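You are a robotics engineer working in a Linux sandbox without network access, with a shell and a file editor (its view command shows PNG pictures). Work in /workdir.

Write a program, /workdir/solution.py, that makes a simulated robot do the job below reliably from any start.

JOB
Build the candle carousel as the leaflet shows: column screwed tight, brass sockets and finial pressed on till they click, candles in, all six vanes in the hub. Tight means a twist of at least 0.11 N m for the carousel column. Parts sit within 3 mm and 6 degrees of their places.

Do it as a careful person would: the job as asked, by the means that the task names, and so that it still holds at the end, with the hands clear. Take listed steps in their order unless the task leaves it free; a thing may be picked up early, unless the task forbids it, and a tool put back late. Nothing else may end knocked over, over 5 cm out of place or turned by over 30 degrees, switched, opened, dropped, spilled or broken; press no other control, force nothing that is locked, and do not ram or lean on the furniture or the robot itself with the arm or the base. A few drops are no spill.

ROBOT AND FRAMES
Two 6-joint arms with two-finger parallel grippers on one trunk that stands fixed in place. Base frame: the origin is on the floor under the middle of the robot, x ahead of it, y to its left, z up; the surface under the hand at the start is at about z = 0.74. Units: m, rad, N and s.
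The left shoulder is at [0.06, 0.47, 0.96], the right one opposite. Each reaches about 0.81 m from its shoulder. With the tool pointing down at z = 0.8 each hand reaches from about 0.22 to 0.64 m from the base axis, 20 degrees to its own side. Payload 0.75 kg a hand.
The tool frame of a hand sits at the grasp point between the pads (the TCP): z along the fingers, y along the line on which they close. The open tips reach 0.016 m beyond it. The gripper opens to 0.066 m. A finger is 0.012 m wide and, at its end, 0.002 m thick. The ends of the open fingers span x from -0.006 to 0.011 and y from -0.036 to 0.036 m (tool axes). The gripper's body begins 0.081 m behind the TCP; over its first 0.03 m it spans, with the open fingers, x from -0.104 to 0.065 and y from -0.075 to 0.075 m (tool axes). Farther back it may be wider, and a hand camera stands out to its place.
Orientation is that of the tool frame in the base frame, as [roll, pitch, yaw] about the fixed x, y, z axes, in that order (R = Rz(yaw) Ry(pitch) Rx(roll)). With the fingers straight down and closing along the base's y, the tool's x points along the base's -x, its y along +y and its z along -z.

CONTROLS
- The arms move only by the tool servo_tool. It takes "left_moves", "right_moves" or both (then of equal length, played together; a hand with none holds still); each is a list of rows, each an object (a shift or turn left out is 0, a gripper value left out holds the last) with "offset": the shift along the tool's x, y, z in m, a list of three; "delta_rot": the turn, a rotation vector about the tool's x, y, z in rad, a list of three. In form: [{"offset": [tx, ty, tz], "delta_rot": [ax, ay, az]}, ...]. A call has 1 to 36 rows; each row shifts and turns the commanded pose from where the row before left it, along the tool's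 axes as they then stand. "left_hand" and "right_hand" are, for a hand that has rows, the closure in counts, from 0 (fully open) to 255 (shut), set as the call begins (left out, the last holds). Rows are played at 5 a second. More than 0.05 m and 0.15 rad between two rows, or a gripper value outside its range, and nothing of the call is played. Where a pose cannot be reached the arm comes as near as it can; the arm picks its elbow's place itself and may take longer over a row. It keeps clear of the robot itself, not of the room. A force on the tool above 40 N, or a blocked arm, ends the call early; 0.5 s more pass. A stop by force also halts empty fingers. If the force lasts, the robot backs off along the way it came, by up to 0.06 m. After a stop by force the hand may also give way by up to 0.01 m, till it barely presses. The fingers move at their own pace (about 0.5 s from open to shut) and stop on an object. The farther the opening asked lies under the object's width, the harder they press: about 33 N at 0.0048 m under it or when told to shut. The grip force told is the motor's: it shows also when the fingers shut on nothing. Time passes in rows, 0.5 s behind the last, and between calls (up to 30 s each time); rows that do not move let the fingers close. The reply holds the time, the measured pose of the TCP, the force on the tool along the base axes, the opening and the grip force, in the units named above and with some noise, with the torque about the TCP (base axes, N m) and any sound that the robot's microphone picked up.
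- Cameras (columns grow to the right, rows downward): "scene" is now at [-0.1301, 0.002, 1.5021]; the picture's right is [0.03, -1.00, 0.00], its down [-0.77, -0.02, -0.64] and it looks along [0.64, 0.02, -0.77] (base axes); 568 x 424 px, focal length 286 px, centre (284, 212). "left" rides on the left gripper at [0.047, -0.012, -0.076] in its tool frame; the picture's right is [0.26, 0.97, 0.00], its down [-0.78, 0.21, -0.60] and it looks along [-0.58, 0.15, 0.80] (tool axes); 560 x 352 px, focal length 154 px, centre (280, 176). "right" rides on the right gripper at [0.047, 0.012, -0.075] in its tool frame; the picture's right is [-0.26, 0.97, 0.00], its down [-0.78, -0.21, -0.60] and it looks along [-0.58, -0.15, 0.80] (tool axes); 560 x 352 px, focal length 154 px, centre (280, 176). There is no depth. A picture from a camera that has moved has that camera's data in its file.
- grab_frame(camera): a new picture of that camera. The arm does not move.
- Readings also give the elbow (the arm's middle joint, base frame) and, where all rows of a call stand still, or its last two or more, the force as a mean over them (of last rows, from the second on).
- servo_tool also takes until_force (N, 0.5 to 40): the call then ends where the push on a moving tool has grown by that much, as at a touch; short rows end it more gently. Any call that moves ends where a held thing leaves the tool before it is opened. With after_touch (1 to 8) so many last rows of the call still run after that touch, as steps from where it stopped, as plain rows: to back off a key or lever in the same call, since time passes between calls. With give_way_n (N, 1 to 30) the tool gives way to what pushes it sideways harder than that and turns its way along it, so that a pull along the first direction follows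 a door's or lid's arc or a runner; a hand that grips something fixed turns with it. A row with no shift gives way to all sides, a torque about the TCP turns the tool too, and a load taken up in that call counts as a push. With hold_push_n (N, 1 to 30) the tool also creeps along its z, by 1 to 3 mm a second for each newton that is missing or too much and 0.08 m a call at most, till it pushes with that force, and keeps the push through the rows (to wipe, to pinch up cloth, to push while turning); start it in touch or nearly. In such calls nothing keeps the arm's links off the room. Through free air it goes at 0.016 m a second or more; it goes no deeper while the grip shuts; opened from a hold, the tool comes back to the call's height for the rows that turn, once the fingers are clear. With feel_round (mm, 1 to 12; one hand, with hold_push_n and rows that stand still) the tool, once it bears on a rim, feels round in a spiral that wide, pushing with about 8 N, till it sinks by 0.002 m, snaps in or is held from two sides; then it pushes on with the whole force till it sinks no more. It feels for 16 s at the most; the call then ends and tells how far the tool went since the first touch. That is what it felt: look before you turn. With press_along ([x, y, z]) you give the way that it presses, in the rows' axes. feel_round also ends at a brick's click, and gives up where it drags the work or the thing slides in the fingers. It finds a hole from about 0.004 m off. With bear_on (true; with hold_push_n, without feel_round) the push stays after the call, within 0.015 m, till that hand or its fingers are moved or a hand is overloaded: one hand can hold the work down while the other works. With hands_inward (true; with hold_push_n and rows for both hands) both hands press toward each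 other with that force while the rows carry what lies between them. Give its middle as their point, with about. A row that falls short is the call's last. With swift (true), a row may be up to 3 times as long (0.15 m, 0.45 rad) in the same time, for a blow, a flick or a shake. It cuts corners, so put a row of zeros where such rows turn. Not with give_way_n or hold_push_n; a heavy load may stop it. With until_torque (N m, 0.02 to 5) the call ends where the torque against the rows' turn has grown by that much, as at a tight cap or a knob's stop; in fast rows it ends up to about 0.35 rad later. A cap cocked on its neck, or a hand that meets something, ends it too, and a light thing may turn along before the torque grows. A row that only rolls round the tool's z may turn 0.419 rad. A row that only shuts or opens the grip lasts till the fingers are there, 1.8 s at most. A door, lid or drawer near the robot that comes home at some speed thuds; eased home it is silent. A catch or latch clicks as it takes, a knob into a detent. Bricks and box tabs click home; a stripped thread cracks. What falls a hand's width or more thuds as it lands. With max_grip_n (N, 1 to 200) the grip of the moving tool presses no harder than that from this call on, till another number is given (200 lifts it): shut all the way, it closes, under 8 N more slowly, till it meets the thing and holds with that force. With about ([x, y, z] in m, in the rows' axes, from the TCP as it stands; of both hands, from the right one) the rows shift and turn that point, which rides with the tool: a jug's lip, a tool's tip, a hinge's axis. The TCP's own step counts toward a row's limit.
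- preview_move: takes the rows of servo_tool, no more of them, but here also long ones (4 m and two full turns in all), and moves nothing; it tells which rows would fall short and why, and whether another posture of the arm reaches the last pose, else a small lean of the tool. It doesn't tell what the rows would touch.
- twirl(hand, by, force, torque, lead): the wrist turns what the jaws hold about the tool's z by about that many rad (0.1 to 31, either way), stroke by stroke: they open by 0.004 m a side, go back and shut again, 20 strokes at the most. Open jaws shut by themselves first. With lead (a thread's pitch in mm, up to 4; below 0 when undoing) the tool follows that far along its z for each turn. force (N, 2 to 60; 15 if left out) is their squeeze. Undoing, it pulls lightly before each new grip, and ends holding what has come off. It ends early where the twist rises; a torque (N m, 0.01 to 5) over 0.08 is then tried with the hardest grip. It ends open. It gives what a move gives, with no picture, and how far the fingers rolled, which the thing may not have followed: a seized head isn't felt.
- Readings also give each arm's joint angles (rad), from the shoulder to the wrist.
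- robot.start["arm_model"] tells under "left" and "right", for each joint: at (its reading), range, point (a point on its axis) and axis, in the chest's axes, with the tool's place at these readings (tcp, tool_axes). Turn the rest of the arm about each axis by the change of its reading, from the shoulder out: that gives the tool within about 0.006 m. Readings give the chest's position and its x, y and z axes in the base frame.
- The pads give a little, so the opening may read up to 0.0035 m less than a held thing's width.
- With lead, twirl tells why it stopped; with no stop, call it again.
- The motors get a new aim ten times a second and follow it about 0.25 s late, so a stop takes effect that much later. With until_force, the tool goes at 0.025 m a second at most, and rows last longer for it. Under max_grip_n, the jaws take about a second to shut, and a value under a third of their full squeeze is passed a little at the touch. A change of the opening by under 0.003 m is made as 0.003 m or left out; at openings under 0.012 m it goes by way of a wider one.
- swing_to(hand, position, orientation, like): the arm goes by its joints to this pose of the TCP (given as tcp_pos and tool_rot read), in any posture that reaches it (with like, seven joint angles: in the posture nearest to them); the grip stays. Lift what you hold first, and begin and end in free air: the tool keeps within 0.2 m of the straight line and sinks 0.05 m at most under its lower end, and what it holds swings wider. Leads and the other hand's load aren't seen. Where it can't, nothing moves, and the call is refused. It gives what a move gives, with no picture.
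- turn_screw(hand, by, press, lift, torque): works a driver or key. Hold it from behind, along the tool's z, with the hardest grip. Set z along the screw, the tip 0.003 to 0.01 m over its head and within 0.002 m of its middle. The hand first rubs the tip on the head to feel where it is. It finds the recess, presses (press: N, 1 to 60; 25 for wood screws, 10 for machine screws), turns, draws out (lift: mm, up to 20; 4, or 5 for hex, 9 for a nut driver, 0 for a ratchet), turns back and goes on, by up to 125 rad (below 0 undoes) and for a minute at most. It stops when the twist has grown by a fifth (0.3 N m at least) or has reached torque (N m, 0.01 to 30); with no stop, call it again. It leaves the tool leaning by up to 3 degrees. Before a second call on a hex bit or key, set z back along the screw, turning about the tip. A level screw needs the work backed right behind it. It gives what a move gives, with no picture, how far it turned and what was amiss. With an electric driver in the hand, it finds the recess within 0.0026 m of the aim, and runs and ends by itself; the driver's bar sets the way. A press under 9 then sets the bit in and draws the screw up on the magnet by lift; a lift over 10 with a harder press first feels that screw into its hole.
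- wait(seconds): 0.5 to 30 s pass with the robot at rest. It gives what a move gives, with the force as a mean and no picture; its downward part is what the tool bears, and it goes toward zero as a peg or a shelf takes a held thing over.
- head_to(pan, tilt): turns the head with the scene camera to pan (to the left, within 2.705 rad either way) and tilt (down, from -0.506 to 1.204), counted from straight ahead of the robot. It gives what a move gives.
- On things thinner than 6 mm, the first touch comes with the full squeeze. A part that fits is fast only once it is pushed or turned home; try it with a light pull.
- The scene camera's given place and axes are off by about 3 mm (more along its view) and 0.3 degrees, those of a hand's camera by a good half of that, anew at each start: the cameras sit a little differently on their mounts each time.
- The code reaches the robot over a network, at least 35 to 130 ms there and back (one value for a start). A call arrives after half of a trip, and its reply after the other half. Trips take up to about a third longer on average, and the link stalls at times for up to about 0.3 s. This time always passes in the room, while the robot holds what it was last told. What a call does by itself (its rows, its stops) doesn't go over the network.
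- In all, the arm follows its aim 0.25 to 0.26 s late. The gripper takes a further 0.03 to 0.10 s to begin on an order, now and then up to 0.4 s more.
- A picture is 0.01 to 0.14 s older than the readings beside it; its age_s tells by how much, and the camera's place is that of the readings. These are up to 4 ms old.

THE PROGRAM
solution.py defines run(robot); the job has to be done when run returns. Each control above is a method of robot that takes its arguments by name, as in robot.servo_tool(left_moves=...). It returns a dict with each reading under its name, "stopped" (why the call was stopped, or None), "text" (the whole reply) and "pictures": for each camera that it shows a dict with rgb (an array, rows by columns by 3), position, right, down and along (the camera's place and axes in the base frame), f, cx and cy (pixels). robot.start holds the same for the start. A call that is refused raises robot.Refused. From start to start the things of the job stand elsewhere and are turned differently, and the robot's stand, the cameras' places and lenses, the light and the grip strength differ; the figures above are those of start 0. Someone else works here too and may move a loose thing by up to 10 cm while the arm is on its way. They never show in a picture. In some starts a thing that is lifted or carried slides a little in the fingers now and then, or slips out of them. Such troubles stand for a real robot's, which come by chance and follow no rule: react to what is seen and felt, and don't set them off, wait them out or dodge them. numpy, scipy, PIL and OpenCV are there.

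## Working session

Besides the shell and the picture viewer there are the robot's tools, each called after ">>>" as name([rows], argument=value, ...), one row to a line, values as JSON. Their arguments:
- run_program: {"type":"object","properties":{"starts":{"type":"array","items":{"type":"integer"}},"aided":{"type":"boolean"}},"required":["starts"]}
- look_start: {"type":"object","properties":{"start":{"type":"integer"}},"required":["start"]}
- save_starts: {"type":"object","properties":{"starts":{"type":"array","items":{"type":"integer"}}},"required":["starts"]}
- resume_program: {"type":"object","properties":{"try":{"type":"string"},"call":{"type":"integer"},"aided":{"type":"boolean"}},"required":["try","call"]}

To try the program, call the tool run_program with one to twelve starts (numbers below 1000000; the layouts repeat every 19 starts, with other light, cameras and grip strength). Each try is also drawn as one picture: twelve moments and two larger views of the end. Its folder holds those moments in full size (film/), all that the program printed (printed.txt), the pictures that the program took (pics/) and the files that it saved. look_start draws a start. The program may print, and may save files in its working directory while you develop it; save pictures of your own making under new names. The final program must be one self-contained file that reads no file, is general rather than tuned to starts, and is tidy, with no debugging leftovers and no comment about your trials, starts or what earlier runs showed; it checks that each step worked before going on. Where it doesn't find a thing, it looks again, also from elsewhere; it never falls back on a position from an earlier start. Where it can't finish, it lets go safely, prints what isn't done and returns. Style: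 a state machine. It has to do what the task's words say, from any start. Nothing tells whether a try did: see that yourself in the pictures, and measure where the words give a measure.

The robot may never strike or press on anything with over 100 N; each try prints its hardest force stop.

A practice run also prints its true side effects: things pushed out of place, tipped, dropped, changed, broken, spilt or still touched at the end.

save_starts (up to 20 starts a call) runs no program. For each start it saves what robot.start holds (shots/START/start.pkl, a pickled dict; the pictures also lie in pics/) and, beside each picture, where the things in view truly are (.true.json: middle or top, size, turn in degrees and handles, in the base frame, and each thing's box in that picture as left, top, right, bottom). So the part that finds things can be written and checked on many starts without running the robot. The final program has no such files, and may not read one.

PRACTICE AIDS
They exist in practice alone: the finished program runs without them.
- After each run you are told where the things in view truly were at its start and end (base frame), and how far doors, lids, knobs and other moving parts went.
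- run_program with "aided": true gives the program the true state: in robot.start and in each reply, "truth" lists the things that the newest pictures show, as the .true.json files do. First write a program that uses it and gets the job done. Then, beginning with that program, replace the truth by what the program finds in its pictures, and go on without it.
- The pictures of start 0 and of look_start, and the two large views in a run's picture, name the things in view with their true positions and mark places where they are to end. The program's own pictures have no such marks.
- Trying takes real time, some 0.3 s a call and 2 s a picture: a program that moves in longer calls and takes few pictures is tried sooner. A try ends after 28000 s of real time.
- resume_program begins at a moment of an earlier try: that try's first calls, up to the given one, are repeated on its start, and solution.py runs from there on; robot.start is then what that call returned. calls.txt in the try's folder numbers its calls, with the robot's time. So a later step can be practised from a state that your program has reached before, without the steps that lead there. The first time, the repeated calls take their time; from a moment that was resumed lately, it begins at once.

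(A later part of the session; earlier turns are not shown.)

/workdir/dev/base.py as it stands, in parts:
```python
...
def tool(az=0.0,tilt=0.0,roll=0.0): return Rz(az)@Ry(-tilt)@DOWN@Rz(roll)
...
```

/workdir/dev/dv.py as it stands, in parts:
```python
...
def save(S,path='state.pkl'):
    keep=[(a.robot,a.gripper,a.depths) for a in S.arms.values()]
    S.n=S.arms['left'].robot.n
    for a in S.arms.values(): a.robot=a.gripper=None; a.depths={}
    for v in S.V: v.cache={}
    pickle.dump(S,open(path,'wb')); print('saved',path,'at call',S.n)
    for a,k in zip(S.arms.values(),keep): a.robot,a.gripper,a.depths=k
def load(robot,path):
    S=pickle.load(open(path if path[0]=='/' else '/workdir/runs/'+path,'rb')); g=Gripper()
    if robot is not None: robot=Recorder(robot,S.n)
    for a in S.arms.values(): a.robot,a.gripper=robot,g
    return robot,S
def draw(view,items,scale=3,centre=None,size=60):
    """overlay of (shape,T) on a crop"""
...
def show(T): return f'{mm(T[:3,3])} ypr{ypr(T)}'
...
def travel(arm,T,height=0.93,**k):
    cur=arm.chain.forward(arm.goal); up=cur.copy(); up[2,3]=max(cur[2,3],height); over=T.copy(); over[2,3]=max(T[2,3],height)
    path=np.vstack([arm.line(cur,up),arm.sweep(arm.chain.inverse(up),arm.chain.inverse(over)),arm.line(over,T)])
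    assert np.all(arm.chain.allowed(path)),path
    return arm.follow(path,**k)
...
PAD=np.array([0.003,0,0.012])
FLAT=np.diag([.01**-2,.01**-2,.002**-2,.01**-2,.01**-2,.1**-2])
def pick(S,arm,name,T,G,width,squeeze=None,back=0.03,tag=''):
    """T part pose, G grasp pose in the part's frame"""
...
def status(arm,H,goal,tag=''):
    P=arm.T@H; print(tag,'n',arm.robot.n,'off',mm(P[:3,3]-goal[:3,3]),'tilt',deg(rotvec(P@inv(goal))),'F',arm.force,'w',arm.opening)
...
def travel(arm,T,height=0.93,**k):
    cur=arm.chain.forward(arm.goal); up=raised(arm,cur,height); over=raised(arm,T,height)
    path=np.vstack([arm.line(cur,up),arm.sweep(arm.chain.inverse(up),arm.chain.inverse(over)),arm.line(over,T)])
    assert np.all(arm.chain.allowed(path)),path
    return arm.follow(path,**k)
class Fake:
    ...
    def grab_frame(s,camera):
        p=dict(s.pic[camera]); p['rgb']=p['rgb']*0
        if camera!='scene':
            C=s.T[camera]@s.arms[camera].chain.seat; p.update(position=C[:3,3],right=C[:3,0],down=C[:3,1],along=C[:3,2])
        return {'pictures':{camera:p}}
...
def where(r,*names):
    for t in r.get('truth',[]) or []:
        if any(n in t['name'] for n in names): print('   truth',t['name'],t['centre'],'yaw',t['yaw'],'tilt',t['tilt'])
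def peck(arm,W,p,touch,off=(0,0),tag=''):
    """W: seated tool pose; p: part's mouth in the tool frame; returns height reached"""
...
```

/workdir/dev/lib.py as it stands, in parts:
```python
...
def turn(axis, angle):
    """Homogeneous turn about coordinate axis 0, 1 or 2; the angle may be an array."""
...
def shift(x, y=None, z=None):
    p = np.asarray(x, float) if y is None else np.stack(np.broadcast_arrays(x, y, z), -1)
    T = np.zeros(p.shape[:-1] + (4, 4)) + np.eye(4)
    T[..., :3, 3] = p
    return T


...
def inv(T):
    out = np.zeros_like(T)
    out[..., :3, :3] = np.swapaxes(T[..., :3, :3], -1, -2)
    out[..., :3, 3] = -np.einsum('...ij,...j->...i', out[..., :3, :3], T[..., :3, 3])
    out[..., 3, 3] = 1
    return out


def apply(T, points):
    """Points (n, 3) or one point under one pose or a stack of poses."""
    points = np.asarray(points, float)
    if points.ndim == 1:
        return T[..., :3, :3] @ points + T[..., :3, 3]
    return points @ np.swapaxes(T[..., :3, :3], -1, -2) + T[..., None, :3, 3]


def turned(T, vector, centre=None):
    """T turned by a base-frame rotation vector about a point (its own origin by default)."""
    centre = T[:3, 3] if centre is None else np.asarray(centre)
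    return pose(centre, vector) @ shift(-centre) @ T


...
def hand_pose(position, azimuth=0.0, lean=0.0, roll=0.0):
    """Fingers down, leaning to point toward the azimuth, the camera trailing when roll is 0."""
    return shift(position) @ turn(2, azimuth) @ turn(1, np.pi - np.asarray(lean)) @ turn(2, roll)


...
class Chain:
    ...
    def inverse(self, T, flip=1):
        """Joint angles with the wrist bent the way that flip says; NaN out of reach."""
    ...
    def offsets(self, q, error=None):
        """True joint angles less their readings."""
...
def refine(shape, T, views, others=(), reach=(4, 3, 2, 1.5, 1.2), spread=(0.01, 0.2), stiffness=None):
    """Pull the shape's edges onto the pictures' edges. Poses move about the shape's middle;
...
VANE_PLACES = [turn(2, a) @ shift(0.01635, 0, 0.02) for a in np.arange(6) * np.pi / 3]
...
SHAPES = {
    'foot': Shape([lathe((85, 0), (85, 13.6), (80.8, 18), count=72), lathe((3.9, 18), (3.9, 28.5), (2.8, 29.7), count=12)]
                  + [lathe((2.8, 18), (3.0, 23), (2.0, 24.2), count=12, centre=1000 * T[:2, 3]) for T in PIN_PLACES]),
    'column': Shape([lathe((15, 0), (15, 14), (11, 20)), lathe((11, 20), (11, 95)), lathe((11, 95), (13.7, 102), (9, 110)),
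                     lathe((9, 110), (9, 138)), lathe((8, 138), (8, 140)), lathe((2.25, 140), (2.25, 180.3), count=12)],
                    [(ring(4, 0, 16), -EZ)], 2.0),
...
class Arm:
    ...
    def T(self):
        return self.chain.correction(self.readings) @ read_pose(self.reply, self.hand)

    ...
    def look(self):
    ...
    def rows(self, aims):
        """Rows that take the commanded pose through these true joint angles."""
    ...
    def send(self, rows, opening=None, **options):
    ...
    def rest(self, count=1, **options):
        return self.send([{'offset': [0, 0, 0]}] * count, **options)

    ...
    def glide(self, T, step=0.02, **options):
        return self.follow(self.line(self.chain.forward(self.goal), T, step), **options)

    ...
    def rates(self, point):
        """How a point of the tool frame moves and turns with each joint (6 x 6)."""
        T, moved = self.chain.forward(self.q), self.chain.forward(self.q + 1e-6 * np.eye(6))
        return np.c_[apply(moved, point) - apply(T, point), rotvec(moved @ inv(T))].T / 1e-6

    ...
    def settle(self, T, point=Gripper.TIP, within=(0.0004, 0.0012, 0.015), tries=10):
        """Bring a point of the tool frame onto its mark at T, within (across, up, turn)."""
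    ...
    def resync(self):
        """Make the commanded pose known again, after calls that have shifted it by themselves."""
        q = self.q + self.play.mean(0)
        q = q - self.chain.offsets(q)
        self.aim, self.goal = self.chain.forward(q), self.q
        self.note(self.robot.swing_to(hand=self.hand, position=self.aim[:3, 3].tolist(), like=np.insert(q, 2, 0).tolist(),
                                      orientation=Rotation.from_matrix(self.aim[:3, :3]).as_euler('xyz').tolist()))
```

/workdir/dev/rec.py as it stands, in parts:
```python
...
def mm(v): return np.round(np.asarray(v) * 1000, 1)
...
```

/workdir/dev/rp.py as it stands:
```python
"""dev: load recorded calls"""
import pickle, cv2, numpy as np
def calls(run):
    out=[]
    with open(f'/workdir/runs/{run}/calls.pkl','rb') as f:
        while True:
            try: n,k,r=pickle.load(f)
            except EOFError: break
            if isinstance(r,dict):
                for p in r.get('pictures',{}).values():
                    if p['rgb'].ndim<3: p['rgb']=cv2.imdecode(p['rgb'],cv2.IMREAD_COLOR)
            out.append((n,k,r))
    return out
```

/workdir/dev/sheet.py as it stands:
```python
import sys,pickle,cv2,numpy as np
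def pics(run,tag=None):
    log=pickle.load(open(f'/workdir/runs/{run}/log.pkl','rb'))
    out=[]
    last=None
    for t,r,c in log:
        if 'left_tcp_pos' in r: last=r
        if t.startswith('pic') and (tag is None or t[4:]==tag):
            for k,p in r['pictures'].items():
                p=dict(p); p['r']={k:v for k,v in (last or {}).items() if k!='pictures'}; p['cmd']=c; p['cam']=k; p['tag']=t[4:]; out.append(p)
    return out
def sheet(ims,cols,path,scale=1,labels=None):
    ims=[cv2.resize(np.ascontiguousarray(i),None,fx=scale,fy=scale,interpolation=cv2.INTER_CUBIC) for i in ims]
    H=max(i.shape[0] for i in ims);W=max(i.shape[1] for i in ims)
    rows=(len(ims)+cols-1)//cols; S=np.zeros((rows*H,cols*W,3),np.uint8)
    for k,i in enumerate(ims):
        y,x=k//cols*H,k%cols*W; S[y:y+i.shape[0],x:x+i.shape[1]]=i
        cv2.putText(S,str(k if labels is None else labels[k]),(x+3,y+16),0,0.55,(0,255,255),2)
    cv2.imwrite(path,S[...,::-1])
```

>>> resume_program(try="016_start6", call=95, aided=true)

```text
start 6: the program ran to its end; ended at 347 s after 147 calls; force stops 0; side effects: cc column is still touched; picture: runs/022_start6/film.png
truly, at the start (base frame, m): carousel foot middle [0.503, -0.09, 0.766], turned -90.0 degrees; chime candle middle [0.343, -0.42, 0.79], turned -90.0 degrees; chime candle middle [0.413, -0.42, 0.79], turned -90.0 degrees; chime candle middle [0.483, -0.42, 0.79], turned -90.0 degrees; chime candle middle [0.553, -0.42, 0.79], turned -90.0 degrees; fan hub middle [0.587, -0.244, 0.761], turned 42.0 degrees; fan vane middle [0.42, 0.387, 0.746], turned 9.0 degrees; fan vane middle [0.363, 0.155, 0.764], turned 0.0 degrees; fan vane middle [0.363, 0.08, 0.764], turned 0.0 degrees; fan vane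 middle [0.518, 0.23, 0.764], turned 0.0 degrees; fan vane middle [0.518, 0.155, 0.764], turned 0.0 degrees; fan vane middle [0.518, 0.08, 0.764], turned 0.0 degrees; carousel column middle [0.346, -0.043, 0.764], turned 117.0 degrees; candle socket middle [0.335, -0.241, 0.763], turned -124.0 degrees; candle socket middle [0.444, -0.325, 0.763], turned 83.0 degrees; candle socket middle [0.504, -0.213, 0.763], turned -119.0 degrees
truly, at the end (base frame, m): carousel foot middle [0.454, -0.12, 0.766], turned -111.0 degrees; chime candle middle [0.343, -0.42, 0.79], turned -90.0 degrees; chime candle middle [0.413, -0.42, 0.79], turned -90.0 degrees; chime candle middle [0.483, -0.42, 0.79], turned -90.0 degrees; chime candle middle [0.553, -0.42, 0.79], turned -90.0 degrees; fan hub middle [0.587, -0.244, 0.761], turned 42.0 degrees; fan vane middle [0.42, 0.387, 0.746], turned 9.0 degrees; fan vane middle [0.363, 0.155, 0.764], turned 0.0 degrees; fan vane middle [0.363, 0.08, 0.764], turned 0.0 degrees; fan vane middle [0.518, 0.23, 0.764], turned 0.0 degrees; fan vane middle [0.518, 0.155, 0.764], turned 0.0 degrees; fan vane middle [0.518, 0.08, 0.764], turned 0.0 degrees; carousel column middle [0.454, -0.121, 0.862], turned -137.0 degrees; candle socket middle [0.335, -0.241, 0.763], turned -124.0 degrees; candle socket middle [0.444, -0.325, 0.763], turned 83.0 degrees; candle socket middle [0.504, -0.213, 0.763], turned -119.0 degrees
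66, -91.0), (0.864, -34.0)]
q6 -0.15 lag 4.0 off [1.5 0.2 4.2] F [-6.47 -5.59 10.23] M 0.07 [(0.766, -91.0), (0.864, -68.0)]
q6 0.45 lag 2.0 off [1.  0.7 3.8] F [-2.97 -2.58 10.31] M 0.03 [(0.766, -91.0), (0.864, -102.0)]
q6 1.05 lag 3.4 off [1.1 0.7 3.7] F [-6.27 -4.64  6.12] M 0.01 [(0.766, -91.0), (0.864, -136.0)]
q6 1.65 lag -0.3 off [1.  1.1 3.5] F [0.23 1.44 8.61] M 0.04 [(0.766, -91.0), (0.864, -171.0)]
q6 2.25 lag 0.2 off [1.2 1.6 3.6] F [2.21 1.96 5.32] M 0.03 [(0.766, -91.0), (0.864, 155.0)]
q6 2.85 lag 3.0 off [2.2 1.5 3.1] F [ 5.03  3.89 11.11] M 0.05 [(0.766, -91.0), (0.864, 121.0)]
saved s0.pkl at call 161
q6 -1.95 lag -0.4 off [-0.6  1.2  2.8] F [-5.48 -5.08  7.55] M 0.01 [(0.766, -91.0), (0.863, 87.0)]
q6 -1.35 lag -3.7 off [0.3 1.5 2.7] F [-3.5  -2.69  8.67] M 0.0 [(0.766, -91.0), (0.863, 53.0)]
q6 -0.75 lag -1.1 off [1.3 1.7 2.6] F [-3.29 -2.73  8.36] M 0.02 [(0.766, -91.0), (0.863, 18.0)]
q6 -0.15 lag -6.5 off [2.3 1.1 2.5] F [-0.03 -0.25  8.2 ] M 0.04 [(0.766, -91.0), (0.863, -16.0)]
q6 0.45 lag -6.3 off [2.9 0.2 2.4] F [-0.03  0.48  9.64] M 0.03 [(0.766, -91.0), (0.863, -50.0)]
q6 1.05 lag -1.3 off [ 2.7 -0.6  1.9] F [-1.2  -0.72  7.23] M 0.05 [(0.766, -91.0), (0.863, -84.0)]
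q6 1.65 lag -6.5 off [ 2.2 -1.1  1.8] F [-0.01  0.18  8.47] M 0.01 [(0.766, -91.0), (0.863, -119.0)]
q6 2.25 lag -3.9 off [ 1.  -1.   1.7] F [-0.16 -0.03  8.36] M 0.06 [(0.766, -91.0), (0.863, -153.0)]
q6 2.85 lag -8.8 off [ 0.7 -0.3  1.4] F [ 2.42  1.01 15.14] M 0.05 [(0.766, -91.0), (0.863, 172.0)]
saved s1.pkl at call 197
q6 -1.95 lag -6.9 off [ 0.9  1.  -0.1] F [-4.  -3.4  7.8] M 0.02 [(0.766, -111.0), (0.862, 139.0)]
q6 -1.35 lag -8.1 off [ 1.4  1.7 -0.2] F [2.62 2.23 9.36] M 0.05 [(0.766, -111.0), (0.862, 104.0)]
q6 -0.75 lag -9.6 off [ 2.6  1.9 -0.2] F [ 0.91 -0.23  8.19] M 0.05 [(0.766, -111.0), (0.862, 69.0)]
q6 -0.15 lag -8.3 off [ 3.1  1.9 -0.5] F [0.49 0.11 7.74] M 0.04 [(0.766, -111.0), (0.862, 35.0)]
q6 0.45 lag -8.1 off [ 3.7  0.8 -0.7] F [-3.32 -3.13  6.7 ] M 0.02 [(0.766, -111.0), (0.862, 1.0)]
q6 1.05 lag -11.1 off [ 3.9 -0.8 -0.9] F [-0.22 -0.55 11.08] M 0.07 [(0.766, -111.0), (0.862, -34.0)]
q6 1.65 lag -8.7 off [ 2.8 -1.7 -1.2] F [ 1.62  1.43 12.45] M 0.07 [(0.766, -111.0), (0.862, -68.0)]
q6 2.25 lag -11.2 off [ 1.8 -1.4 -1.3] F [ 2.87  2.55 13.67] M 0.04 [(0.766, -111.0), (0.862, -103.0)]
q6 2.85 lag -9.9 off [ 1.  -0.5 -1.4] F [-2.42 -2.18  8.35] M 0.03 [(0.766, -111.0), (0.862, -137.0)]
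saved s2.pkl at call 231
saved state.pkl at call 242
```

```bash
cd /workdir; cat runs/022_start6/printed.txt | head -60
```

```text
[ 0.7267  0.6688  1.0879 -0.0064  1.3803 -2.5485]
 aim [0 0] n 10 [ 0.4  0.4 14.4] [-1.2 -1.3 11.7] [-1.1 -1.2 11.7] F [-3.75 -3.48  4.06]
 aim [1. 0.] n 6 [ 1.5  0.6 13.2] [-0.3 -0.7  7. ] [ 0.7  0.3 10.8] F [ 4.44  4.01 -1.79]
 aim [-1.  0.] n 10 [-1.3  0.2 12.5] [-2.1  0.4  9.6] [-2.2  0.2  9.4] F [-1.5  -1.48  0.61]
 n 134 off [ 1.9 -0.1  4.5] tilt [ -0.4   0.  148.6] F [5.29 3.03 8.93] w 0.0168
saved in.pkl at call 134
q6 -1.95 lag 6.2 off [ 1.7 -0.6  4.7] F [-4.49 -5.15  5.67] M 0.05 [(0.766, -90.0), (0.865, 35.0)]
q6 -1.35 lag 8.9 off [ 1.9 -0.3  4.5] F [-2.91 -3.94 10.98] M 0.06 [(0.766, -91.0), (0.864, 1.0)]
q6 -0.75 lag 0.5 off [ 1.2 -0.1  4.1] F [-0.41 -0.67 10.5 ] M 0.06 [(0.766, -91.0), (0.864, -34.0)]
q6 -0.15 lag 4.0 off [1.5 0.2 4.2] F [-6.47 -5.59 10.23] M 0.07 [(0.766, -91.0), (0.864, -68.0)]
q6 0.45 lag 2.0 off [1.  0.7 3.8] F [-2.97 -2.58 10.31] M 0.03 [(0.766, -91.0), (0.864, -102.0)]
q6 1.05 lag 3.4 off [1.1 0.7 3.7] F [-6.27 -4.64  6.12] M 0.01 [(0.766, -91.0), (0.864, -136.0)]
q6 1.65 lag -0.3 off [1.  1.1 3.5] F [0.23 1.44 8.61] M 0.04 [(0.766, -91.0), (0.864, -171.0)]
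q6 2.25 lag 0.2 off [1.2 1.6 3.6] F [2.21 1.96 5.32] M 0.03 [(0.766, -91.0), (0.864, 155.0)]
q6 2.85 lag 3.0 off [2.2 1.5 3.1] F [ 5.03  3.89 11.11] M 0.05 [(0.766, -91.0), (0.864, 121.0)]
saved s0.pkl at call 161
q6 -1.95 lag -0.4 off [-0.6  1.2  2.8] F [-5.48 -5.08  7.55] M 0.01 [(0.766, -91.0), (0.863, 87.0)]
q6 -1.35 lag -3.7 off [0.3 1.5 2.7] F [-3.5  -2.69  8.67] M 0.0 [(0.766, -91.0), (0.863, 53.0)]
q6 -0.75 lag -1.1 off [1.3 1.7 2.6] F [-3.29 -2.73  8.36] M 0.02 [(0.766, -91.0), (0.863, 18.0)]
q6 -0.15 lag -6.5 off [2.3 1.1 2.5] F [-0.03 -0.25  8.2 ] M 0.04 [(0.766, -91.0), (0.863, -16.0)]
q6 0.45 lag -6.3 off [2.9 0.2 2.4] F [-0.03  0.48  9.64] M 0.03 [(0.766, -91.0), (0.863, -50.0)]
q6 1.05 lag -1.3 off [ 2.7 -0.6  1.9] F [-1.2  -0.72  7.23] M 0.05 [(0.766, -91.0), (0.863, -84.0)]
q6 1.65 lag -6.5 off [ 2.2 -1.1  1.8] F [-0.01  0.18  8.47] M 0.01 [(0.766, -91.0), (0.863, -119.0)]
q6 2.25 lag -3.9 off [ 1.  -1.   1.7] F [-0.16 -0.03  8.36] M 0.06 [(0.766, -91.0), (0.863, -153.0)]
q6 2.85 lag -8.8 off [ 0.7 -0.3  1.4] F [ 2.42  1.01 15.14] M 0.05 [(0.766, -91.0), (0.863, 172.0)]
saved s1.pkl at call 197
q6 -1.95 lag -6.9 off [ 0.9  1.  -0.1] F [-4.  -3.4  7.8] M 0.02 [(0.766, -111.0), (0.862, 139.0)]
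q6 -1.35 lag -8.1 off [ 1.4  1.7 -0.2] F [2.62 2.23 9.36] M 0.05 [(0.766, -111.0), (0.862, 104.0)]
q6 -0.75 lag -9.6 off [ 2.6  1.9 -0.2] F [ 0.91 -0.23  8.19] M 0.05 [(0.766, -111.0), (0.862, 69.0)]
q6 -0.15 lag -8.3 off [ 3.1  1.9 -0.5] F [0.49 0.11 7.74] M 0.04 [(0.766, -111.0), (0.862, 35.0)]
q6 0.45 lag -8.1 off [ 3.7  0.8 -0.7] F [-3.32 -3.13  6.7 ] M 0.02 [(0.766, -111.0), (0.862, 1.0)]
q6 1.05 lag -11.1 off [ 3.9 -0.8 -0.9] F [-0.22 -0.55 11.08] M 0.07 [(0.766, -111.0), (0.862, -34.0)]
q6 1.65 lag -8.7 off [ 2.8 -1.7 -1.2] F [ 1.62  1.43 12.45] M 0.07 [(0.766, -111.0), (0.862, -68.0)]
q6 2.25 lag -11.2 off [ 1.8 -1.4 -1.3] F [ 2.87  2.55 13.67] M 0.04 [(0.766, -111.0), (0.862, -103.0)]
q6 2.85 lag -9.9 off [ 1.  -0.5 -1.4] F [-2.42 -2.18  8.35] M 0.03 [(0.766, -111.0), (0.862, -137.0)]
saved s2.pkl at call 231
saved state.pkl at call 242
```

View /workdir/runs/022_start6/film.png

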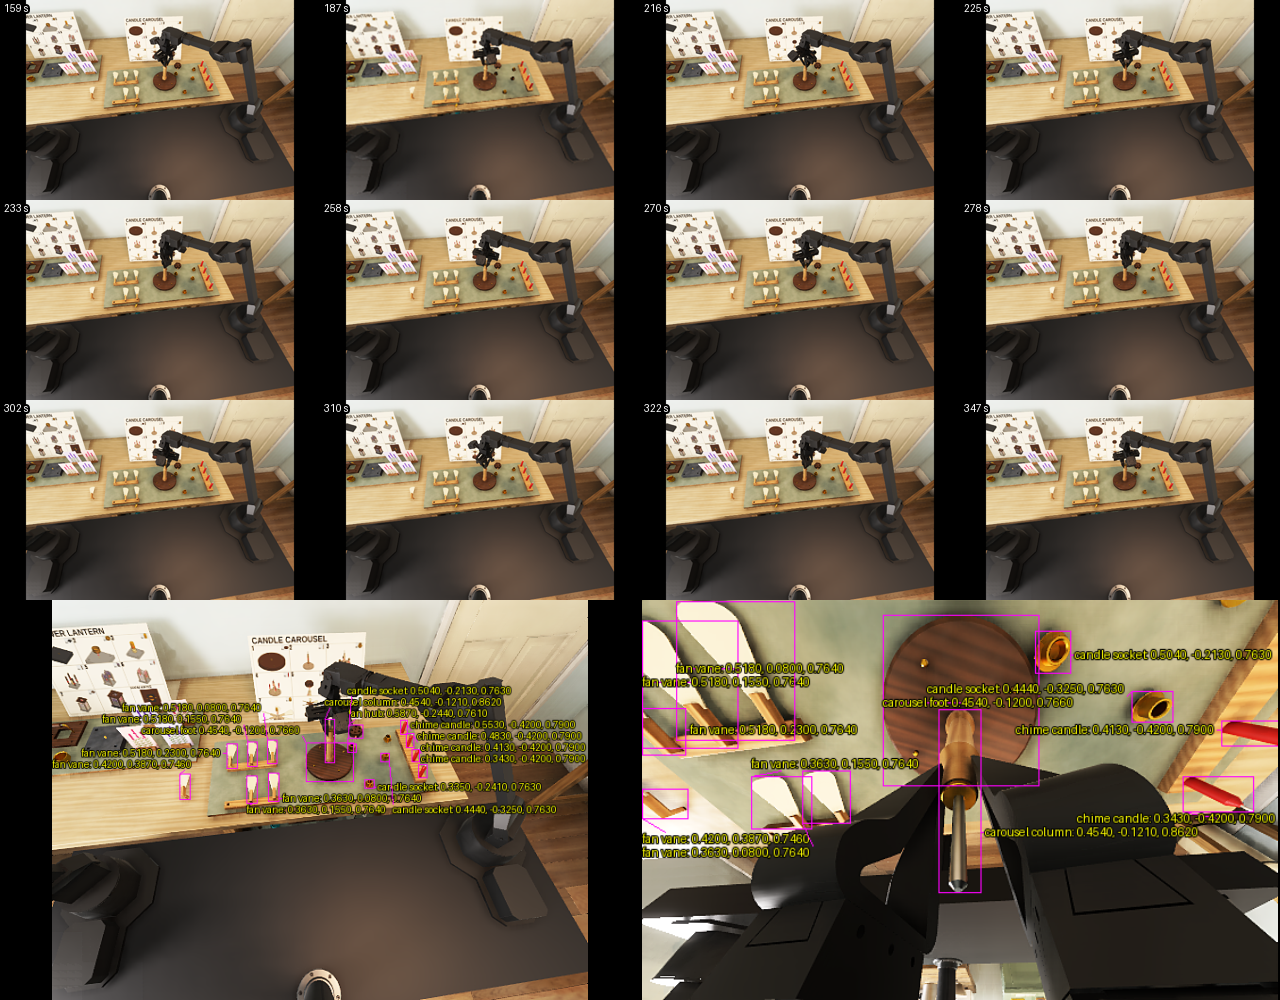

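```bash
cd /workdir/dev; cat > p8.py <<'EOF'
from dv import *
def run(robot):
    robot,S=load(robot,'022_start6/state.pkl'); arm=S.arms['right']; c=arm.chain; H,W,goal=S.H,S.W,S.goal; p=H[:3,3]
    W=turned(W,[0,0,2.6],goal[:3,3]); q0=c.inverse(W)
    arm.resync()
    def roll(to,z,F,n):
        q=c.inverse(shift(0,0,z)@W); q[5]=to
        J=arm.rates(p)[:3]; a1=q+arm.play.mean(0); a1[1]=q[1]+arm.play[1,1]+F*-J[2,1]/265
        a0=c.inverse(arm.aim); a0=a0+c.offsets(a0)
        arm.send(arm.rows(a0+np.linspace(0,1,n+1)[1:,None]*(a1-a0))+[{'offset':[0,0,0]}]*2); arm.goal=arm.q
        return a1[5]-arm.q[5]
    done=0
    for stroke in range(4):
        z=(arm.T@H)[2,3]-goal[2,3]; roll(q0[5],z,6,2)
        for a in np.arange(q0[5]+.45,2.9,.45):
            z=(arm.T@H)[2,3]-goal[2,3]
            lag=roll(a,z,6,4); M=[arm.reply['right_wrist_torque'][2]]+[arm.rest(1)['right_wrist_torque'][2] for k in range(2)]
            r=robot.grab_frame(camera='scene'); tr={t['name']:t for t in r.get('truth',[])}
            print(f'q6 {a:.2f} lag {lag*1000:.1f} off',mm((arm.T@H)[:3,3]-goal[:3,3]),'Fz',arm.force[2],'M',M,[(tr[n]['centre'][2],tr[n]['yaw']) for n in ('carousel foot','carousel column') if n in tr])
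            if np.mean(M)>.15: done+=1
            if done>=3: break
        save(S,f's{stroke}.pkl'); z=(arm.T@H)[2,3]-goal[2,3]
        roll(a,z,0,1); arm.rest(3,opening=.034)
        if done>=3: break
        roll(q0[5],z,0,20); arm.goal=arm.q; arm.resync(); arm.settle(shift(0,0,z)@W,within=(.0007,.002,.02)); arm.rest(5,opening=0)
    arm.rest(3,opening=.05); arm.glide(shift(0,0,.06)@arm.T)
    save(S)
EOF
./go.sh p8; cat go.sh dry.sh; cat rec.py
```

```text
#!/bin/bash
cd /workdir/dev; ./mk.sh; cp $1.py /workdir/solution.py; sed -i "1i import sys; sys.path.insert(0,'/workdir/dev')" /workdir/solution.py
#!/bin/bash
cd /workdir/dev; ./go.sh $1; mkdir -p /tmp/dry; cd /tmp/dry; rm -f *
st=$(grep -o "load(robot,'[^']*'" /workdir/dev/$1.py | head -1 | cut -d"'" -f2)
python3 -u -c "
import runpy,sys
g=runpy.run_path('/workdir/solution.py'); g['run'](g['Fake']('$st')); print('DRY OK')" 2>&1 | tail -${2:-6}

import pickle, time, os, sys
np.set_printoptions(suppress=True, precision=4, linewidth=190)
class Recorder:
    """dev only: counts and logs calls"""
    def __init__(s, robot, n=0):
        s.robot, s.start, s.n, s.Refused = robot, robot.start, n, robot.Refused
        s.f = open('calls.pkl', 'ab'); s.last = robot.start
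        if not n: pickle.dump(('start', {}, robot.start), s.f)
    def __getattr__(s, name):
        def call(**k):
            s.n += 1
            try: r = getattr(s.robot, name)(**k)
            except s.Refused as e:
                print('REFUSED', s.n, name, e); pickle.dump((name, k, e.args), s.f); raise
            light = dict(r); light['pictures'] = {c: {**p, 'rgb': cv2.imencode('.png', np.ascontiguousarray(p['rgb']), [cv2.IMWRITE_PNG_COMPRESSION, 1])[1]} for c, p in r.get('pictures', {}).items()}
            pickle.dump((name, k, light), s.f); s.f.flush()
            if 'left_tcp_pos' in r:
                s.last = r
                extra = [l for l in r['text'].split('\n') if l and not l.startswith(('left', 'right', 'chest', 'head', 't:'))]
                if extra: print(f'   [{s.n} {name} t={r["t"]}]', ' | '.join(extra))
            return r
        return call
def mm(v): return np.round(np.asarray(v) * 1000, 1)
def deg(v): return np.round(np.degrees(v), 1)
```

>>> resume_program(try="022_start6", call=242, aided=true)

```text
start 6: the program ran to its end; ended at 462 s after 110 calls; force stops 0; side effects: none; picture: runs/023_start6/film.png
truly, at the start (base frame, m): carousel foot middle [0.503, -0.09, 0.766], turned -90.0 degrees; chime candle middle [0.343, -0.42, 0.79], turned -90.0 degrees; chime candle middle [0.413, -0.42, 0.79], turned -90.0 degrees; chime candle middle [0.483, -0.42, 0.79], turned -90.0 degrees; chime candle middle [0.553, -0.42, 0.79], turned -90.0 degrees; fan hub middle [0.587, -0.244, 0.761], turned 42.0 degrees; fan vane middle [0.42, 0.387, 0.746], turned 9.0 degrees; fan vane middle [0.363, 0.155, 0.764], turned 0.0 degrees; fan vane middle [0.363, 0.08, 0.764], turned 0.0 degrees; fan vane middle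 [0.518, 0.23, 0.764], turned 0.0 degrees; fan vane middle [0.518, 0.155, 0.764], turned 0.0 degrees; fan vane middle [0.518, 0.08, 0.764], turned 0.0 degrees; carousel column middle [0.346, -0.043, 0.764], turned 117.0 degrees; candle socket middle [0.335, -0.241, 0.763], turned -124.0 degrees; candle socket middle [0.444, -0.325, 0.763], turned 83.0 degrees; candle socket middle [0.504, -0.213, 0.763], turned -119.0 degrees
truly, at the end (base frame, m): carousel foot middle [0.454, -0.12, 0.766], turned -111.0 degrees; chime candle middle [0.343, -0.42, 0.79], turned -90.0 degrees; chime candle middle [0.413, -0.42, 0.79], turned -90.0 degrees; chime candle middle [0.483, -0.42, 0.79], turned -90.0 degrees; chime candle middle [0.553, -0.42, 0.79], turned -90.0 degrees; fan hub middle [0.587, -0.244, 0.761], turned 42.0 degrees; fan vane middle [0.42, 0.387, 0.746], turned 9.0 degrees; fan vane middle [0.363, 0.155, 0.764], turned 0.0 degrees; fan vane middle [0.363, 0.08, 0.764], turned 0.0 degrees; fan vane middle [0.518, 0.23, 0.764], turned 0.0 degrees; fan vane middle [0.518, 0.155, 0.764], turned 0.0 degrees; fan vane middle [0.518, 0.08, 0.764], turned 0.0 degrees; carousel column middle [0.454, -0.12, 0.86], turned 48.0 degrees; candle socket middle [0.335, -0.241, 0.763], turned -124.0 degrees; candle socket middle [0.444, -0.325, 0.763], turned 83.0 degrees; candle socket middle [0.504, -0.213, 0.763], turned -119.0 degrees
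q6 -2.10 lag 11.6 off [-0.2  1.3 -2.3] Fz 8.87 M [0.06, 0.04, 0.01] [(0.766, -111.0), (0.861, -161.0)]
q6 -1.65 lag 4.4 off [ 0.2  1.8 -2.4] Fz 8.02 M [0.03, 0.02, 0.02] [(0.766, -111.0), (0.861, 172.0)]
q6 -1.20 lag 10.4 off [ 1.2  2.5 -2.7] Fz 5.74 M [0.05, 0.07, 0.04] [(0.766, -111.0), (0.861, 147.0)]
q6 -0.75 lag 4.8 off [ 2.   1.9 -2.8] Fz 6.73 M [0.02, 0.04, 0.05] [(0.766, -111.0), (0.861, 121.0)]
q6 -0.30 lag 6.1 off [ 3.   1.7 -2.6] Fz 8.79 M [0.02, 0.04, 0.05] [(0.766, -111.0), (0.861, 95.0)]
q6 0.15 lag 4.2 off [ 3.6  1.  -2.7] Fz 8.53 M [0.03, 0.03, 0.04] [(0.766, -111.0), (0.861, 69.0)]
q6 0.60 lag 9.6 off [ 3.9 -0.1 -2.8] Fz 7.29 M [0.04, 0.03, 0.03] [(0.766, -111.0), (0.861, 44.0)]
q6 1.05 lag 6.6 off [ 4.  -0.7 -3. ] Fz 14.71 M [0.04, 0.05, 0.0] [(0.766, -111.0), (0.861, 18.0)]
q6 1.50 lag 8.1 off [ 3.2 -1.1 -3.7] Fz 13.56 M [0.01, -0.01, 0.05] [(0.766, -111.0), (0.861, -8.0)]
q6 1.95 lag 11.8 off [ 2.7 -1.1 -3.8] Fz 13.04 M [0.04, 0.05, 0.02] [(0.766, -111.0), (0.861, -33.0)]
q6 2.40 lag 11.6 off [ 1.8 -1.3 -4. ] Fz 14.29 M [0.05, 0.04, 0.01] [(0.766, -111.0), (0.861, -59.0)]
q6 2.85 lag 1.4 off [ 0.8 -1.  -4. ] Fz 8.19 M [0.01, 0.02, 0.02] [(0.766, -111.0), (0.86, -85.0)]
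saved s0.pkl at call 292
q6 -2.10 lag 8.4 off [-0.7  1.  -5.4] Fz 7.11 M [0.04, 0.04, 0.02] [(0.766, -111.0), (0.86, -111.0)]
q6 -1.65 lag 5.3 off [-0.1  1.8 -5.6] Fz 7.04 M [0.05, 0.04, 0.02] [(0.766, -111.0), (0.86, -137.0)]
q6 -1.20 lag 9.7 off [ 0.7  2.3 -5.9] Fz 10.76 M [0.05, 0.04, 0.06] [(0.766, -111.0), (0.86, -162.0)]
q6 -0.75 lag 9.4 off [ 1.8  2.5 -5.9] Fz 8.57 M [0.05, 0.06, 0.07] [(0.766, -111.0), (0.86, 172.0)]
q6 -0.30 lag 5.8 off [ 3.2  2.1 -6. ] Fz 10.75 M [0.04, 0.08, 0.07] [(0.766, -111.0), (0.86, 146.0)]
q6 0.15 lag 6.6 off [ 3.4  0.8 -6. ] Fz 6.05 M [0.06, 0.04, 0.02] [(0.766, -111.0), (0.86, 120.0)]
q6 0.60 lag 9.2 off [ 3.9  0.3 -6.2] Fz 8.93 M [0.05, 0.06, 0.07] [(0.766, -111.0), (0.86, 94.0)]
q6 1.05 lag 6.6 off [ 3.8 -1.2 -6.3] Fz 8.04 M [0.09, 0.12, 0.12] [(0.766, -111.0), (0.86, 68.0)]
q6 1.50 lag 18.9 off [ 3.1 -2.1 -6.6] Fz 7.97 M [0.18, 0.18, 0.13] [(0.766, -111.0), (0.86, 48.0)]
q6 1.95 lag 21.2 off [ 2.8 -3.7 -7.3] Fz 11.48 M [0.25, 0.2, 0.22] [(0.766, -111.0), (0.86, 48.0)]
q6 2.40 lag 12.7 off [ 0.4 -4.2 -7.5] Fz 8.9 M [0.23, 0.21, 0.23] [(0.766, -111.0), (0.86, 48.0)]
saved s1.pkl at call 348
saved state.pkl at call 352
```

```bash
cd /workdir
cd dev; cat > p9.py <<'EOF'
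from dv import *
UP=np.diag([.005**-2,.005**-2,.002**-2,.01**-2,.01**-2,.1**-2])
def run(robot):
    robot,S=load(robot,'023_start6/state.pkl'); arm=S.arms['right']; c=arm.chain; col=SHAPES['column']; hub=SHAPES['hub']
    arm.resync(); C=S.goal.copy()
    arm.glide(shift(0,0,.012)@arm.T)
    T=refine(hub,shift(.589,-.243,.751)@turn(2,np.radians(42)),[v for v in S.V if v.camera=='right'],stiffness=FLAT); print(show(T.T),T.score); T=T.T
    G=hand_pose((0,0,.008),np.radians(-30),np.radians(15))@shift(-PAD)
    H0,H=pick(S,arm,'hub',T,G,.048); H=H0
    vs=[]
    for k in range(6):
        goal=shift(C[:3,3]+[0,0,.14])@turn(2,np.radians(72)); W=goal@inv(H)
    print(c.inverse(shift(0,0,.06)@W))
    travel(arm,shift(-.04,-.04,.06)@W,height=.98,rest=2); vs.append(arm.look())
    for d in ((-.045,.0,.045),(0,-.045,.045),(.02,.02,.05),(0,0,.05)):
        arm.glide(shift(d)@W,rest=2); vs.append(arm.look()); vs[-1].tool=arm.T
    vs[0].tool=None
    held=[(hub,vs[1].tool@H)]
    f=refine(col,C,vs[1:4],stiffness=UP); print('column',show(C),'->',show(f.T),f.score,'tip',mm(apply(C,[0,0,.18])),mm(apply(f.T,[0,0,.18])))
    sheet([draw(v,[(col,f.T),(hub,v.tool@H)],scale=2,size=100) for v in vs[1:]],4,'col.png')
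    S.C=f.T; S.H=H; S.vs=vs; save(S,'held.pkl')
    tip=apply(f.T,[0,0,.1803]); goal[:3,3]=tip-[0,0,.0403]; W=goal@inv(H); p=H[:3,3]; S.W=W; S.goal=goal
    for off in ((.003,0),(0,.002),(-.002,0),(0,-.003),(0,0)):
        z=peck(arm,W,p,.039,off); status(arm,H,goal)
    arm.glide(shift(0,0,.002)@W,step=.005,rest=2); status(arm,H,goal); v=arm.look()
    arm.rest(4,opening=.066); arm.glide(shift(0,0,.05)@W,rest=2); v2=arm.look(); f=refine(hub,goal,[v2],stiffness=UP); print(show(goal),show(f.T),f.score); S.hub=f.T
    sheet([draw(v,[(hub,goal)]),draw(v2,[(hub,f.T)])],2,'end.png'); where(robot.grab_frame(camera='scene'),'hub','column')
    save(S)
EOF
./dry.sh p9 12
```

```text
 aim [0. 2.] n 3 [ 0.   2.3 41.9] [-0.1  2.5 37.2] [-0.1  2.7 36.2] F [-0.4 -0.1 -3.2]
 n 385 off [-0.1  2.7 36.2] tilt [-0.6  1.3  0.6] F [-0.4 -0.1 -3.2] w 0.0495
 aim [-2.  0.] n 2 [-1.9  0.4 42. ] [-2.   0.6 37.3] [-2.   0.9 36.3] F [-0.4 -0.1 -3.2]
 n 390 off [-2.   0.9 36.3] tilt [-0.6  1.2  0.4] F [-0.4 -0.1 -3.2] w 0.0495
 aim [ 0. -3.] n 10 [-0.  -2.3 45.2] [-0.1 -2.  37.4] [-0.1 -1.5 36.4] F [-0.4 -0.1 -3.2]
 n 403 off [-0.1 -1.5 36.4] tilt [-1.   1.7  0.6] F [-0.4 -0.1 -3.2] w 0.0495
 aim [0 0] n 10 [ 0.3  0.3 45.5] [ 0.2  0.7 37.4] [ 0.3  1.1 36.4] F [-0.4 -0.1 -3.2]
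 n 416 off [ 0.3  1.1 36.4] tilt [-0.9  1.9  0.2] F [-0.4 -0.1 -3.2] w 0.0495
 n 417 off [0.3 0.3 7.5] tilt [ 0.4 -0.5  0. ] F [-0.4 -0.1 -3.2] w 0.0495
[ 455.2 -120.1  909.7] ypr[72.  0.  0.] [ 455.2 -120.1  909.7] ypr[72.  0.  0.] 0.0
saved state.pkl at call 422
DRY OK
```

>>> resume_program(try="023_start6", call=352, aided=true)

```text
start 6: the program ran to its end; ended at 547 s after 68 calls; force stops 0; side effects: none; picture: runs/024_start6/film.png
truly, at the start (base frame, m): carousel foot middle [0.503, -0.09, 0.766], turned -90.0 degrees; chime candle middle [0.343, -0.42, 0.79], turned -90.0 degrees; chime candle middle [0.413, -0.42, 0.79], turned -90.0 degrees; chime candle middle [0.483, -0.42, 0.79], turned -90.0 degrees; chime candle middle [0.553, -0.42, 0.79], turned -90.0 degrees; fan hub middle [0.587, -0.244, 0.761], turned 42.0 degrees; fan vane middle [0.42, 0.387, 0.746], turned 9.0 degrees; fan vane middle [0.363, 0.155, 0.764], turned 0.0 degrees; fan vane middle [0.363, 0.08, 0.764], turned 0.0 degrees; fan vane middle [0.518, 0.23, 0.764], turned 0.0 degrees; fan vane middle [0.518, 0.155, 0.764], turned 0.0 degrees; fan vane middle [0.518, 0.08, 0.764], turned 0.0 degrees; carousel column middle [0.346, -0.043, 0.764], turned 117.0 degrees; candle socket middle [0.335, -0.241, 0.763], turned -124.0 degrees; candle socket middle [0.444, -0.325, 0.763], turned 83.0 degrees; candle socket middle [0.504, -0.213, 0.763], turned -119.0 degrees
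truly, at the end (base frame, m): carousel foot middle [0.454, -0.12, 0.766], turned -111.0 degrees; chime candle middle [0.343, -0.42, 0.79], turned -90.0 degrees; chime candle middle [0.413, -0.42, 0.79], turned -90.0 degrees; chime candle middle [0.483, -0.42, 0.79], turned -90.0 degrees; chime candle middle [0.553, -0.42, 0.79], turned -90.0 degrees; fan hub middle [0.454, -0.12, 0.919], turned 72.0 degrees; fan vane middle [0.42, 0.387, 0.746], turned 9.0 degrees; fan vane middle [0.363, 0.155, 0.764], turned 0.0 degrees; fan vane middle [0.363, 0.08, 0.764], turned 0.0 degrees; fan vane middle [0.518, 0.23, 0.764], turned 0.0 degrees; fan vane middle [0.518, 0.155, 0.764], turned 0.0 degrees; fan vane middle [0.518, 0.08, 0.764], turned 0.0 degrees; carousel column middle [0.454, -0.12, 0.86], turned 48.0 degrees; candle socket middle [0.335, -0.241, 0.763], turned -124.0 degrees; candle socket middle [0.444, -0.325, 0.763], turned 83.0 degrees; candle socket middle [0.504, -0.213, 0.763], turned -119.0 degrees
[ 589.  -243.   751.3] ypr[42.3  0.1 -0.1] 0.7390401928138522
refit [ 589.1 -242.9  751.2] ypr[42.1  0.2 -0.2] 0.7452445073544333
miss [-0.5  0.9 -0.1]
width 0.0467 32.9
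held [ 5.3 -1.  19.5] ypr[ 149.1  -13.1 -172.5] -> [ 5.   0.3 19.7] ypr[ 149.   -13.4 -171.8] 0.763192171596188
[ 0.7245  0.423   1.2348  0.0061  1.2221 -0.0091]
column [ 455.2 -120.1  769.7] ypr[-0.7  0.   0. ] -> [ 455.7 -119.2  769.9] ypr[-0.2  0.  -0. ] 0.46783903514520003 tip [ 455.2 -120.1  949.7] [ 455.8 -119.1  949.9]
saved held.pkl at call 376
 aim [3. 0.] n 4 [ 3.3  0.2 42.4] [ 3.4  0.5 40. ] [ 3.3  0.7 39.8] F [-4.62 -4.41  6.6 ]
 n 382 off [ 3.3  0.7 39.8] tilt [ 0.4 -0.5  0.3] F [-4.62 -4.41  6.6 ] w 0.0467
 aim [0. 2.] n 7 [-0.3  2.1 42.2] [-0.3  2.3 40.3] [-0.2  2.3 40.3] F [-3.17 -3.09  4.  ]
 n 392 off [-0.2  2.3 40.3] tilt [ 0.2 -0.   0.4] F [-3.17 -3.09  4.  ] w 0.0467
 aim [-2.  0.] n 5 [-1.9 -0.1 41.9] [-0.2 -0.4 38.2] [ 0.1 -0.7 33.5] F [ 0.1  -0.43  1.69]
 n 399 off [ 0.1 -0.7 33.5] tilt [-0.6  0.6  0. ] F [ 0.1  -0.43  1.69] w 0.0467
 aim [ 0. -3.] n 5 [ 0.3 -2.7 41.1] [-0.1 -2.7 39.4] [-0.1 -2.7 39.3] F [-1.07 -0.61  4.45]
 n 407 off [-0.1 -2.7 39.3] tilt [-0.2  0.4 -0. ] F [-1.07 -0.61  4.45] w 0.0467
 aim [0 0] n 4 [-0.2  0.2 41. ] [ 0.3 -0.7 33.7] [ 0.9 -0.2 35.3] F [-1.42 -2.11 -3.72]
 n 414 off [ 0.9 -0.2 35.3] tilt [-0.3  0.3 -0.1] F [-1.42 -2.11 -3.72] w 0.0467
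 n 415 off [ 0.3 -0.5  0.6] tilt [-0.4  0.3 -0.1] F [1.4  0.31 2.61] w 0.0467
[ 455.8 -119.1  909.9] ypr[72.  0.  0.] [ 455.8 -118.8  909.3] ypr[71.7  0.1 -0. ] 0.7375245495426294
   truth fan hub [0.454, -0.12, 0.919] yaw 72.0 tilt 0
   truth carousel column [0.454, -0.12, 0.86] yaw 48.0 tilt 0
saved state.pkl at call 420
```

```bash
cd /workdir
cd dev; cat > p10.py <<'EOF'
from dv import *
UP=np.diag([.005**-2,.005**-2,.002**-2,.01**-2,.01**-2,.2**-2])
def run(robot):
    robot,S=load(robot,'024_start6/state.pkl'); arm=S.arms['right']; c=arm.chain; col=SHAPES['column']; hub=SHAPES['hub']; vane=SHAPES['vane']
    arm.resync(); arm.glide(shift(0,0,.02)@arm.T)
    f=refine(vane,shift(.315,.081,.766)@turn(1,.05),S.V); print(show(f.T),f.score); T=f.T
    G=hand_pose((.012,0,.005),0,np.radians(25))@shift(-PAD)
    travel(arm,T@G@shift(0,0,-.1),height=.99)
    H0,H=pick(S,arm,'vane',T,G,.01); S.H0=H0
    goal=S.hub@VANE_PLACES[5]; W=goal@inv(H)
    travel(arm,shift(-.02,-.03,.06)@W,height=.99,rest=2); vs=[arm.look()]; vs[-1].tool=arm.T
    for d in ((.0,.03,.035),(0,-.03,.035),(0,0,.025)):
        arm.glide(shift(d)@W,rest=2); vs.append(arm.look()); vs[-1].tool=arm.T
    f=refine(hub,S.hub,vs,stiffness=UP); print('hub',show(S.hub),'->',show(f.T),f.score)
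    for v in vs: g=refine(vane,v.tool@H,[v],spread=(.001,.03)); print(show(inv(v.tool)@g.T),g.score)
    sheet([draw(v,[(hub,f.T),(vane,v.tool@H)],scale=2,size=100) for v in vs],4,'col.png')
    S.hub=f.T; S.H=H; S.vs=vs; save(S,'held.pkl')
    goal=f.T@VANE_PLACES[5]; W=goal@inv(H); p=apply(H,[0,0,-.013]); S.W=W; S.goal=goal
    for off in ((0,0),(.001,0),(-.001,0),(0,.001),(0,-.001),(.002,0),(-.002,0),(0,0)):
        arm.glide(shift(0,0,.017)@W,rest=1)
        z=peck(arm,W,p,.013,off); where(robot.grab_frame(camera='scene'),'hub')
    arm.glide(shift(0,0,.001)@W,step=.005,rest=2); status(arm,H,goal); v=arm.look()
    arm.rest(4,opening=.025); arm.glide(shift(0,0,.04)@W,rest=2); v2=arm.look(); f=refine(vane,goal,[v2],spread=(.002,.05)); print(show(goal),show(f.T),f.score)
    sheet([draw(v,[(vane,goal)]),draw(v2,[(vane,f.T)])],2,'end.png'); where(robot.grab_frame(camera='scene'),'hub','vane')
    save(S)
EOF
./dry.sh p10 3
```

```text
[ 471.9 -115.4  929.3] ypr[11.7  0.  -0.1] [ 471.9 -115.4  929.3] ypr[11.7  0.  -0.1] 0.0
saved state.pkl at call 514
DRY OK
```

>>> resume_program(try="024_start6", call=420, aided=true)

```text
start 6: the program ran to its end; ended at 679 s after 114 calls; force stops 0; side effects: none; picture: runs/025_start6/film.png
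truly, at the start (base frame, m): carousel foot middle [0.503, -0.09, 0.766], turned -90.0 degrees; chime candle middle [0.343, -0.42, 0.79], turned -90.0 degrees; chime candle middle [0.413, -0.42, 0.79], turned -90.0 degrees; chime candle middle [0.483, -0.42, 0.79], turned -90.0 degrees; chime candle middle [0.553, -0.42, 0.79], turned -90.0 degrees; fan hub middle [0.587, -0.244, 0.761], turned 42.0 degrees; fan vane middle [0.42, 0.387, 0.746], turned 9.0 degrees; fan vane middle [0.363, 0.155, 0.764], turned 0.0 degrees; fan vane middle [0.363, 0.08, 0.764], turned 0.0 degrees; fan vane middle [0.518, 0.23, 0.764], turned 0.0 degrees; fan vane middle [0.518, 0.155, 0.764], turned 0.0 degrees; fan vane middle [0.518, 0.08, 0.764], turned 0.0 degrees; carousel column middle [0.346, -0.043, 0.764], turned 117.0 degrees; candle socket middle [0.335, -0.241, 0.763], turned -124.0 degrees; candle socket middle [0.444, -0.325, 0.763], turned 83.0 degrees; candle socket middle [0.504, -0.213, 0.763], turned -119.0 degrees
truly, at the end (base frame, m): carousel foot middle [0.454, -0.121, 0.766], turned -111.0 degrees; chime candle middle [0.343, -0.421, 0.79], turned -90.0 degrees; chime candle middle [0.413, -0.42, 0.79], turned -90.0 degrees; chime candle middle [0.483, -0.42, 0.79], turned -90.0 degrees; chime candle middle [0.553, -0.42, 0.79], turned -90.0 degrees; fan hub middle [0.454, -0.121, 0.919], turned 68.0 degrees; fan vane middle [0.42, 0.387, 0.746], turned 9.0 degrees; fan vane middle [0.363, 0.154, 0.764], turned 0.0 degrees; fan vane middle [0.52, -0.111, 0.928], turned 8.0 degrees; fan vane middle [0.518, 0.23, 0.764], turned 0.0 degrees; fan vane middle [0.518, 0.155, 0.764], turned 0.0 degrees; fan vane middle [0.518, 0.08, 0.764], turned 0.0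 degrees; carousel column middle [0.454, -0.121, 0.86], turned 48.0 degrees; candle socket middle [0.335, -0.241, 0.763], turned -124.0 degrees; candle socket middle [0.444, -0.325, 0.763], turned 83.0 degrees; candle socket middle [0.504, -0.213, 0.763], turned -119.0 degrees
[315.2  80.7 765.5] ypr[ 0.2  3.  -3.3] 0.6677163460315497
refit [315.5  81.1 765.3] ypr[-0.1  2.7 -1.3] 0.7225451606176906
miss [-1.2 -2.1  1.5]
width 0.0088 33.0
held [15.7  0.7 13.1] ypr[-180.   -25.1  179.6] -> [15.4  0.4 12.6] ypr[-179.8  -24.7  179.8] 0.6924701481018379
hub [ 455.8 -118.8  909.3] ypr[71.7  0.1 -0. ] -> [ 455.6 -119.3  909.4] ypr[71.8  0.1  0.2] 0.6843575187067713
[15.5  0.4 12.5] ypr[-180.   -24.7  179.5] 0.586821108432558
[15.4  0.1 12.3] ypr[-179.8  -24.9  179.3] 0.5744462798866777
[15.4  0.4 12.4] ypr[180.  -24.8 179.6] 0.5648410465162802
[15.8  0.3 12.5] ypr[-180.   -24.7  179.5] 0.590916239267182
saved held.pkl at call 443
 aim [0 0] n 6 [ 0.3  0.2 16. ] [ 0.6  0.4 13.6] [ 1.2  0.9 12.9] F [-0.76 -0.56  2.14]
   truth fan hub [0.454, -0.121, 0.919] yaw 72.0 tilt 2
 aim [1. 0.] n 7 [ 1.4 -0.1 15.7] [ 1.6 -0.1 13. ] [ 1.7  0.  13. ] F [-2.85 -2.06  3.25]
   truth fan hub [0.454, -0.121, 0.919] yaw 72.0 tilt 2
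 aim [-1.  0.] n 10 [-0.7  0.2 15.1] [-0.7 -0.  13.8] [-0.6 -0.1 13.4] F [-2.46 -2.38  1.49]
   truth fan hub [0.454, -0.121, 0.919] yaw 74.0 tilt 1
 aim [0. 1.] n 7 [-0.1  0.9 15.1] [ 0.9  1.6 14.5] [ 2.7  2.9 14.5] F [-3.22 -2.91  4.78]
   truth fan hub [0.454, -0.121, 0.919] yaw 69.0 tilt 1
 aim [ 0. -1.] n 4 [ 0.3 -1.1 16.1] [ 0.3 -1.2  9.5] [ 0.7 -0.9 11.5] F [-0.69 -0.77 -3.26]
   truth fan hub [0.454, -0.121, 0.919] yaw 69.0 tilt 0
 aim [2. 0.] n 10 [ 2.4 -0.2 15.7] [ 3.  -0.  14.6] [ 3.1 -0.  14.5] F [-3.17 -2.67  3.16]
   truth fan hub [0.454, -0.121, 0.919] yaw 71.0 tilt 1
 aim [-2.  0.] n 4 [-1.7  0.  15.7] [-0.8  0.5 13.1] [-0.6  0.4  7.9] F [-5.06 -4.99 -1.21]
   truth fan hub [0.454, -0.121, 0.919] yaw 72.0 tilt 0
 aim [0 0] n 4 [ 0.1  0.1 15.7] [ 0.5  0.5 11.7] [0.4 0.2 9.9] F [-2.95 -3.55  0.08]
   truth fan hub [0.454, -0.12, 0.919] yaw 72.0 tilt 0
 n 529 off [-0.2 -1.3  3.8] tilt [ 0.   0.  -0.3] F [6.91 6.64 0.  ] w 0.0088
[ 471.6 -115.9  929.3] ypr[11.8  0.2  0. ] [ 472.2 -116.7  930.8] ypr[11.5  1.8 -0.5] 0.28665321824664197
   truth fan hub [0.454, -0.121, 0.919] yaw 68.0 tilt 2
   truth fan vane [0.42, 0.387, 0.746] yaw 9.0 tilt 31
   truth fan vane [0.363, 0.154, 0.764] yaw 0.0 tilt 3
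   truth fan vane [0.52, -0.111, 0.928] yaw 8.0 tilt 5
   truth fan vane [0.518, 0.23, 0.764] yaw 0.0 tilt 3
   truth fan vane [0.518, 0.155, 0.764] yaw 0.0 tilt 3
   truth fan vane [0.518, 0.08, 0.764] yaw 0.0 tilt 3
saved state.pkl at call 534
```

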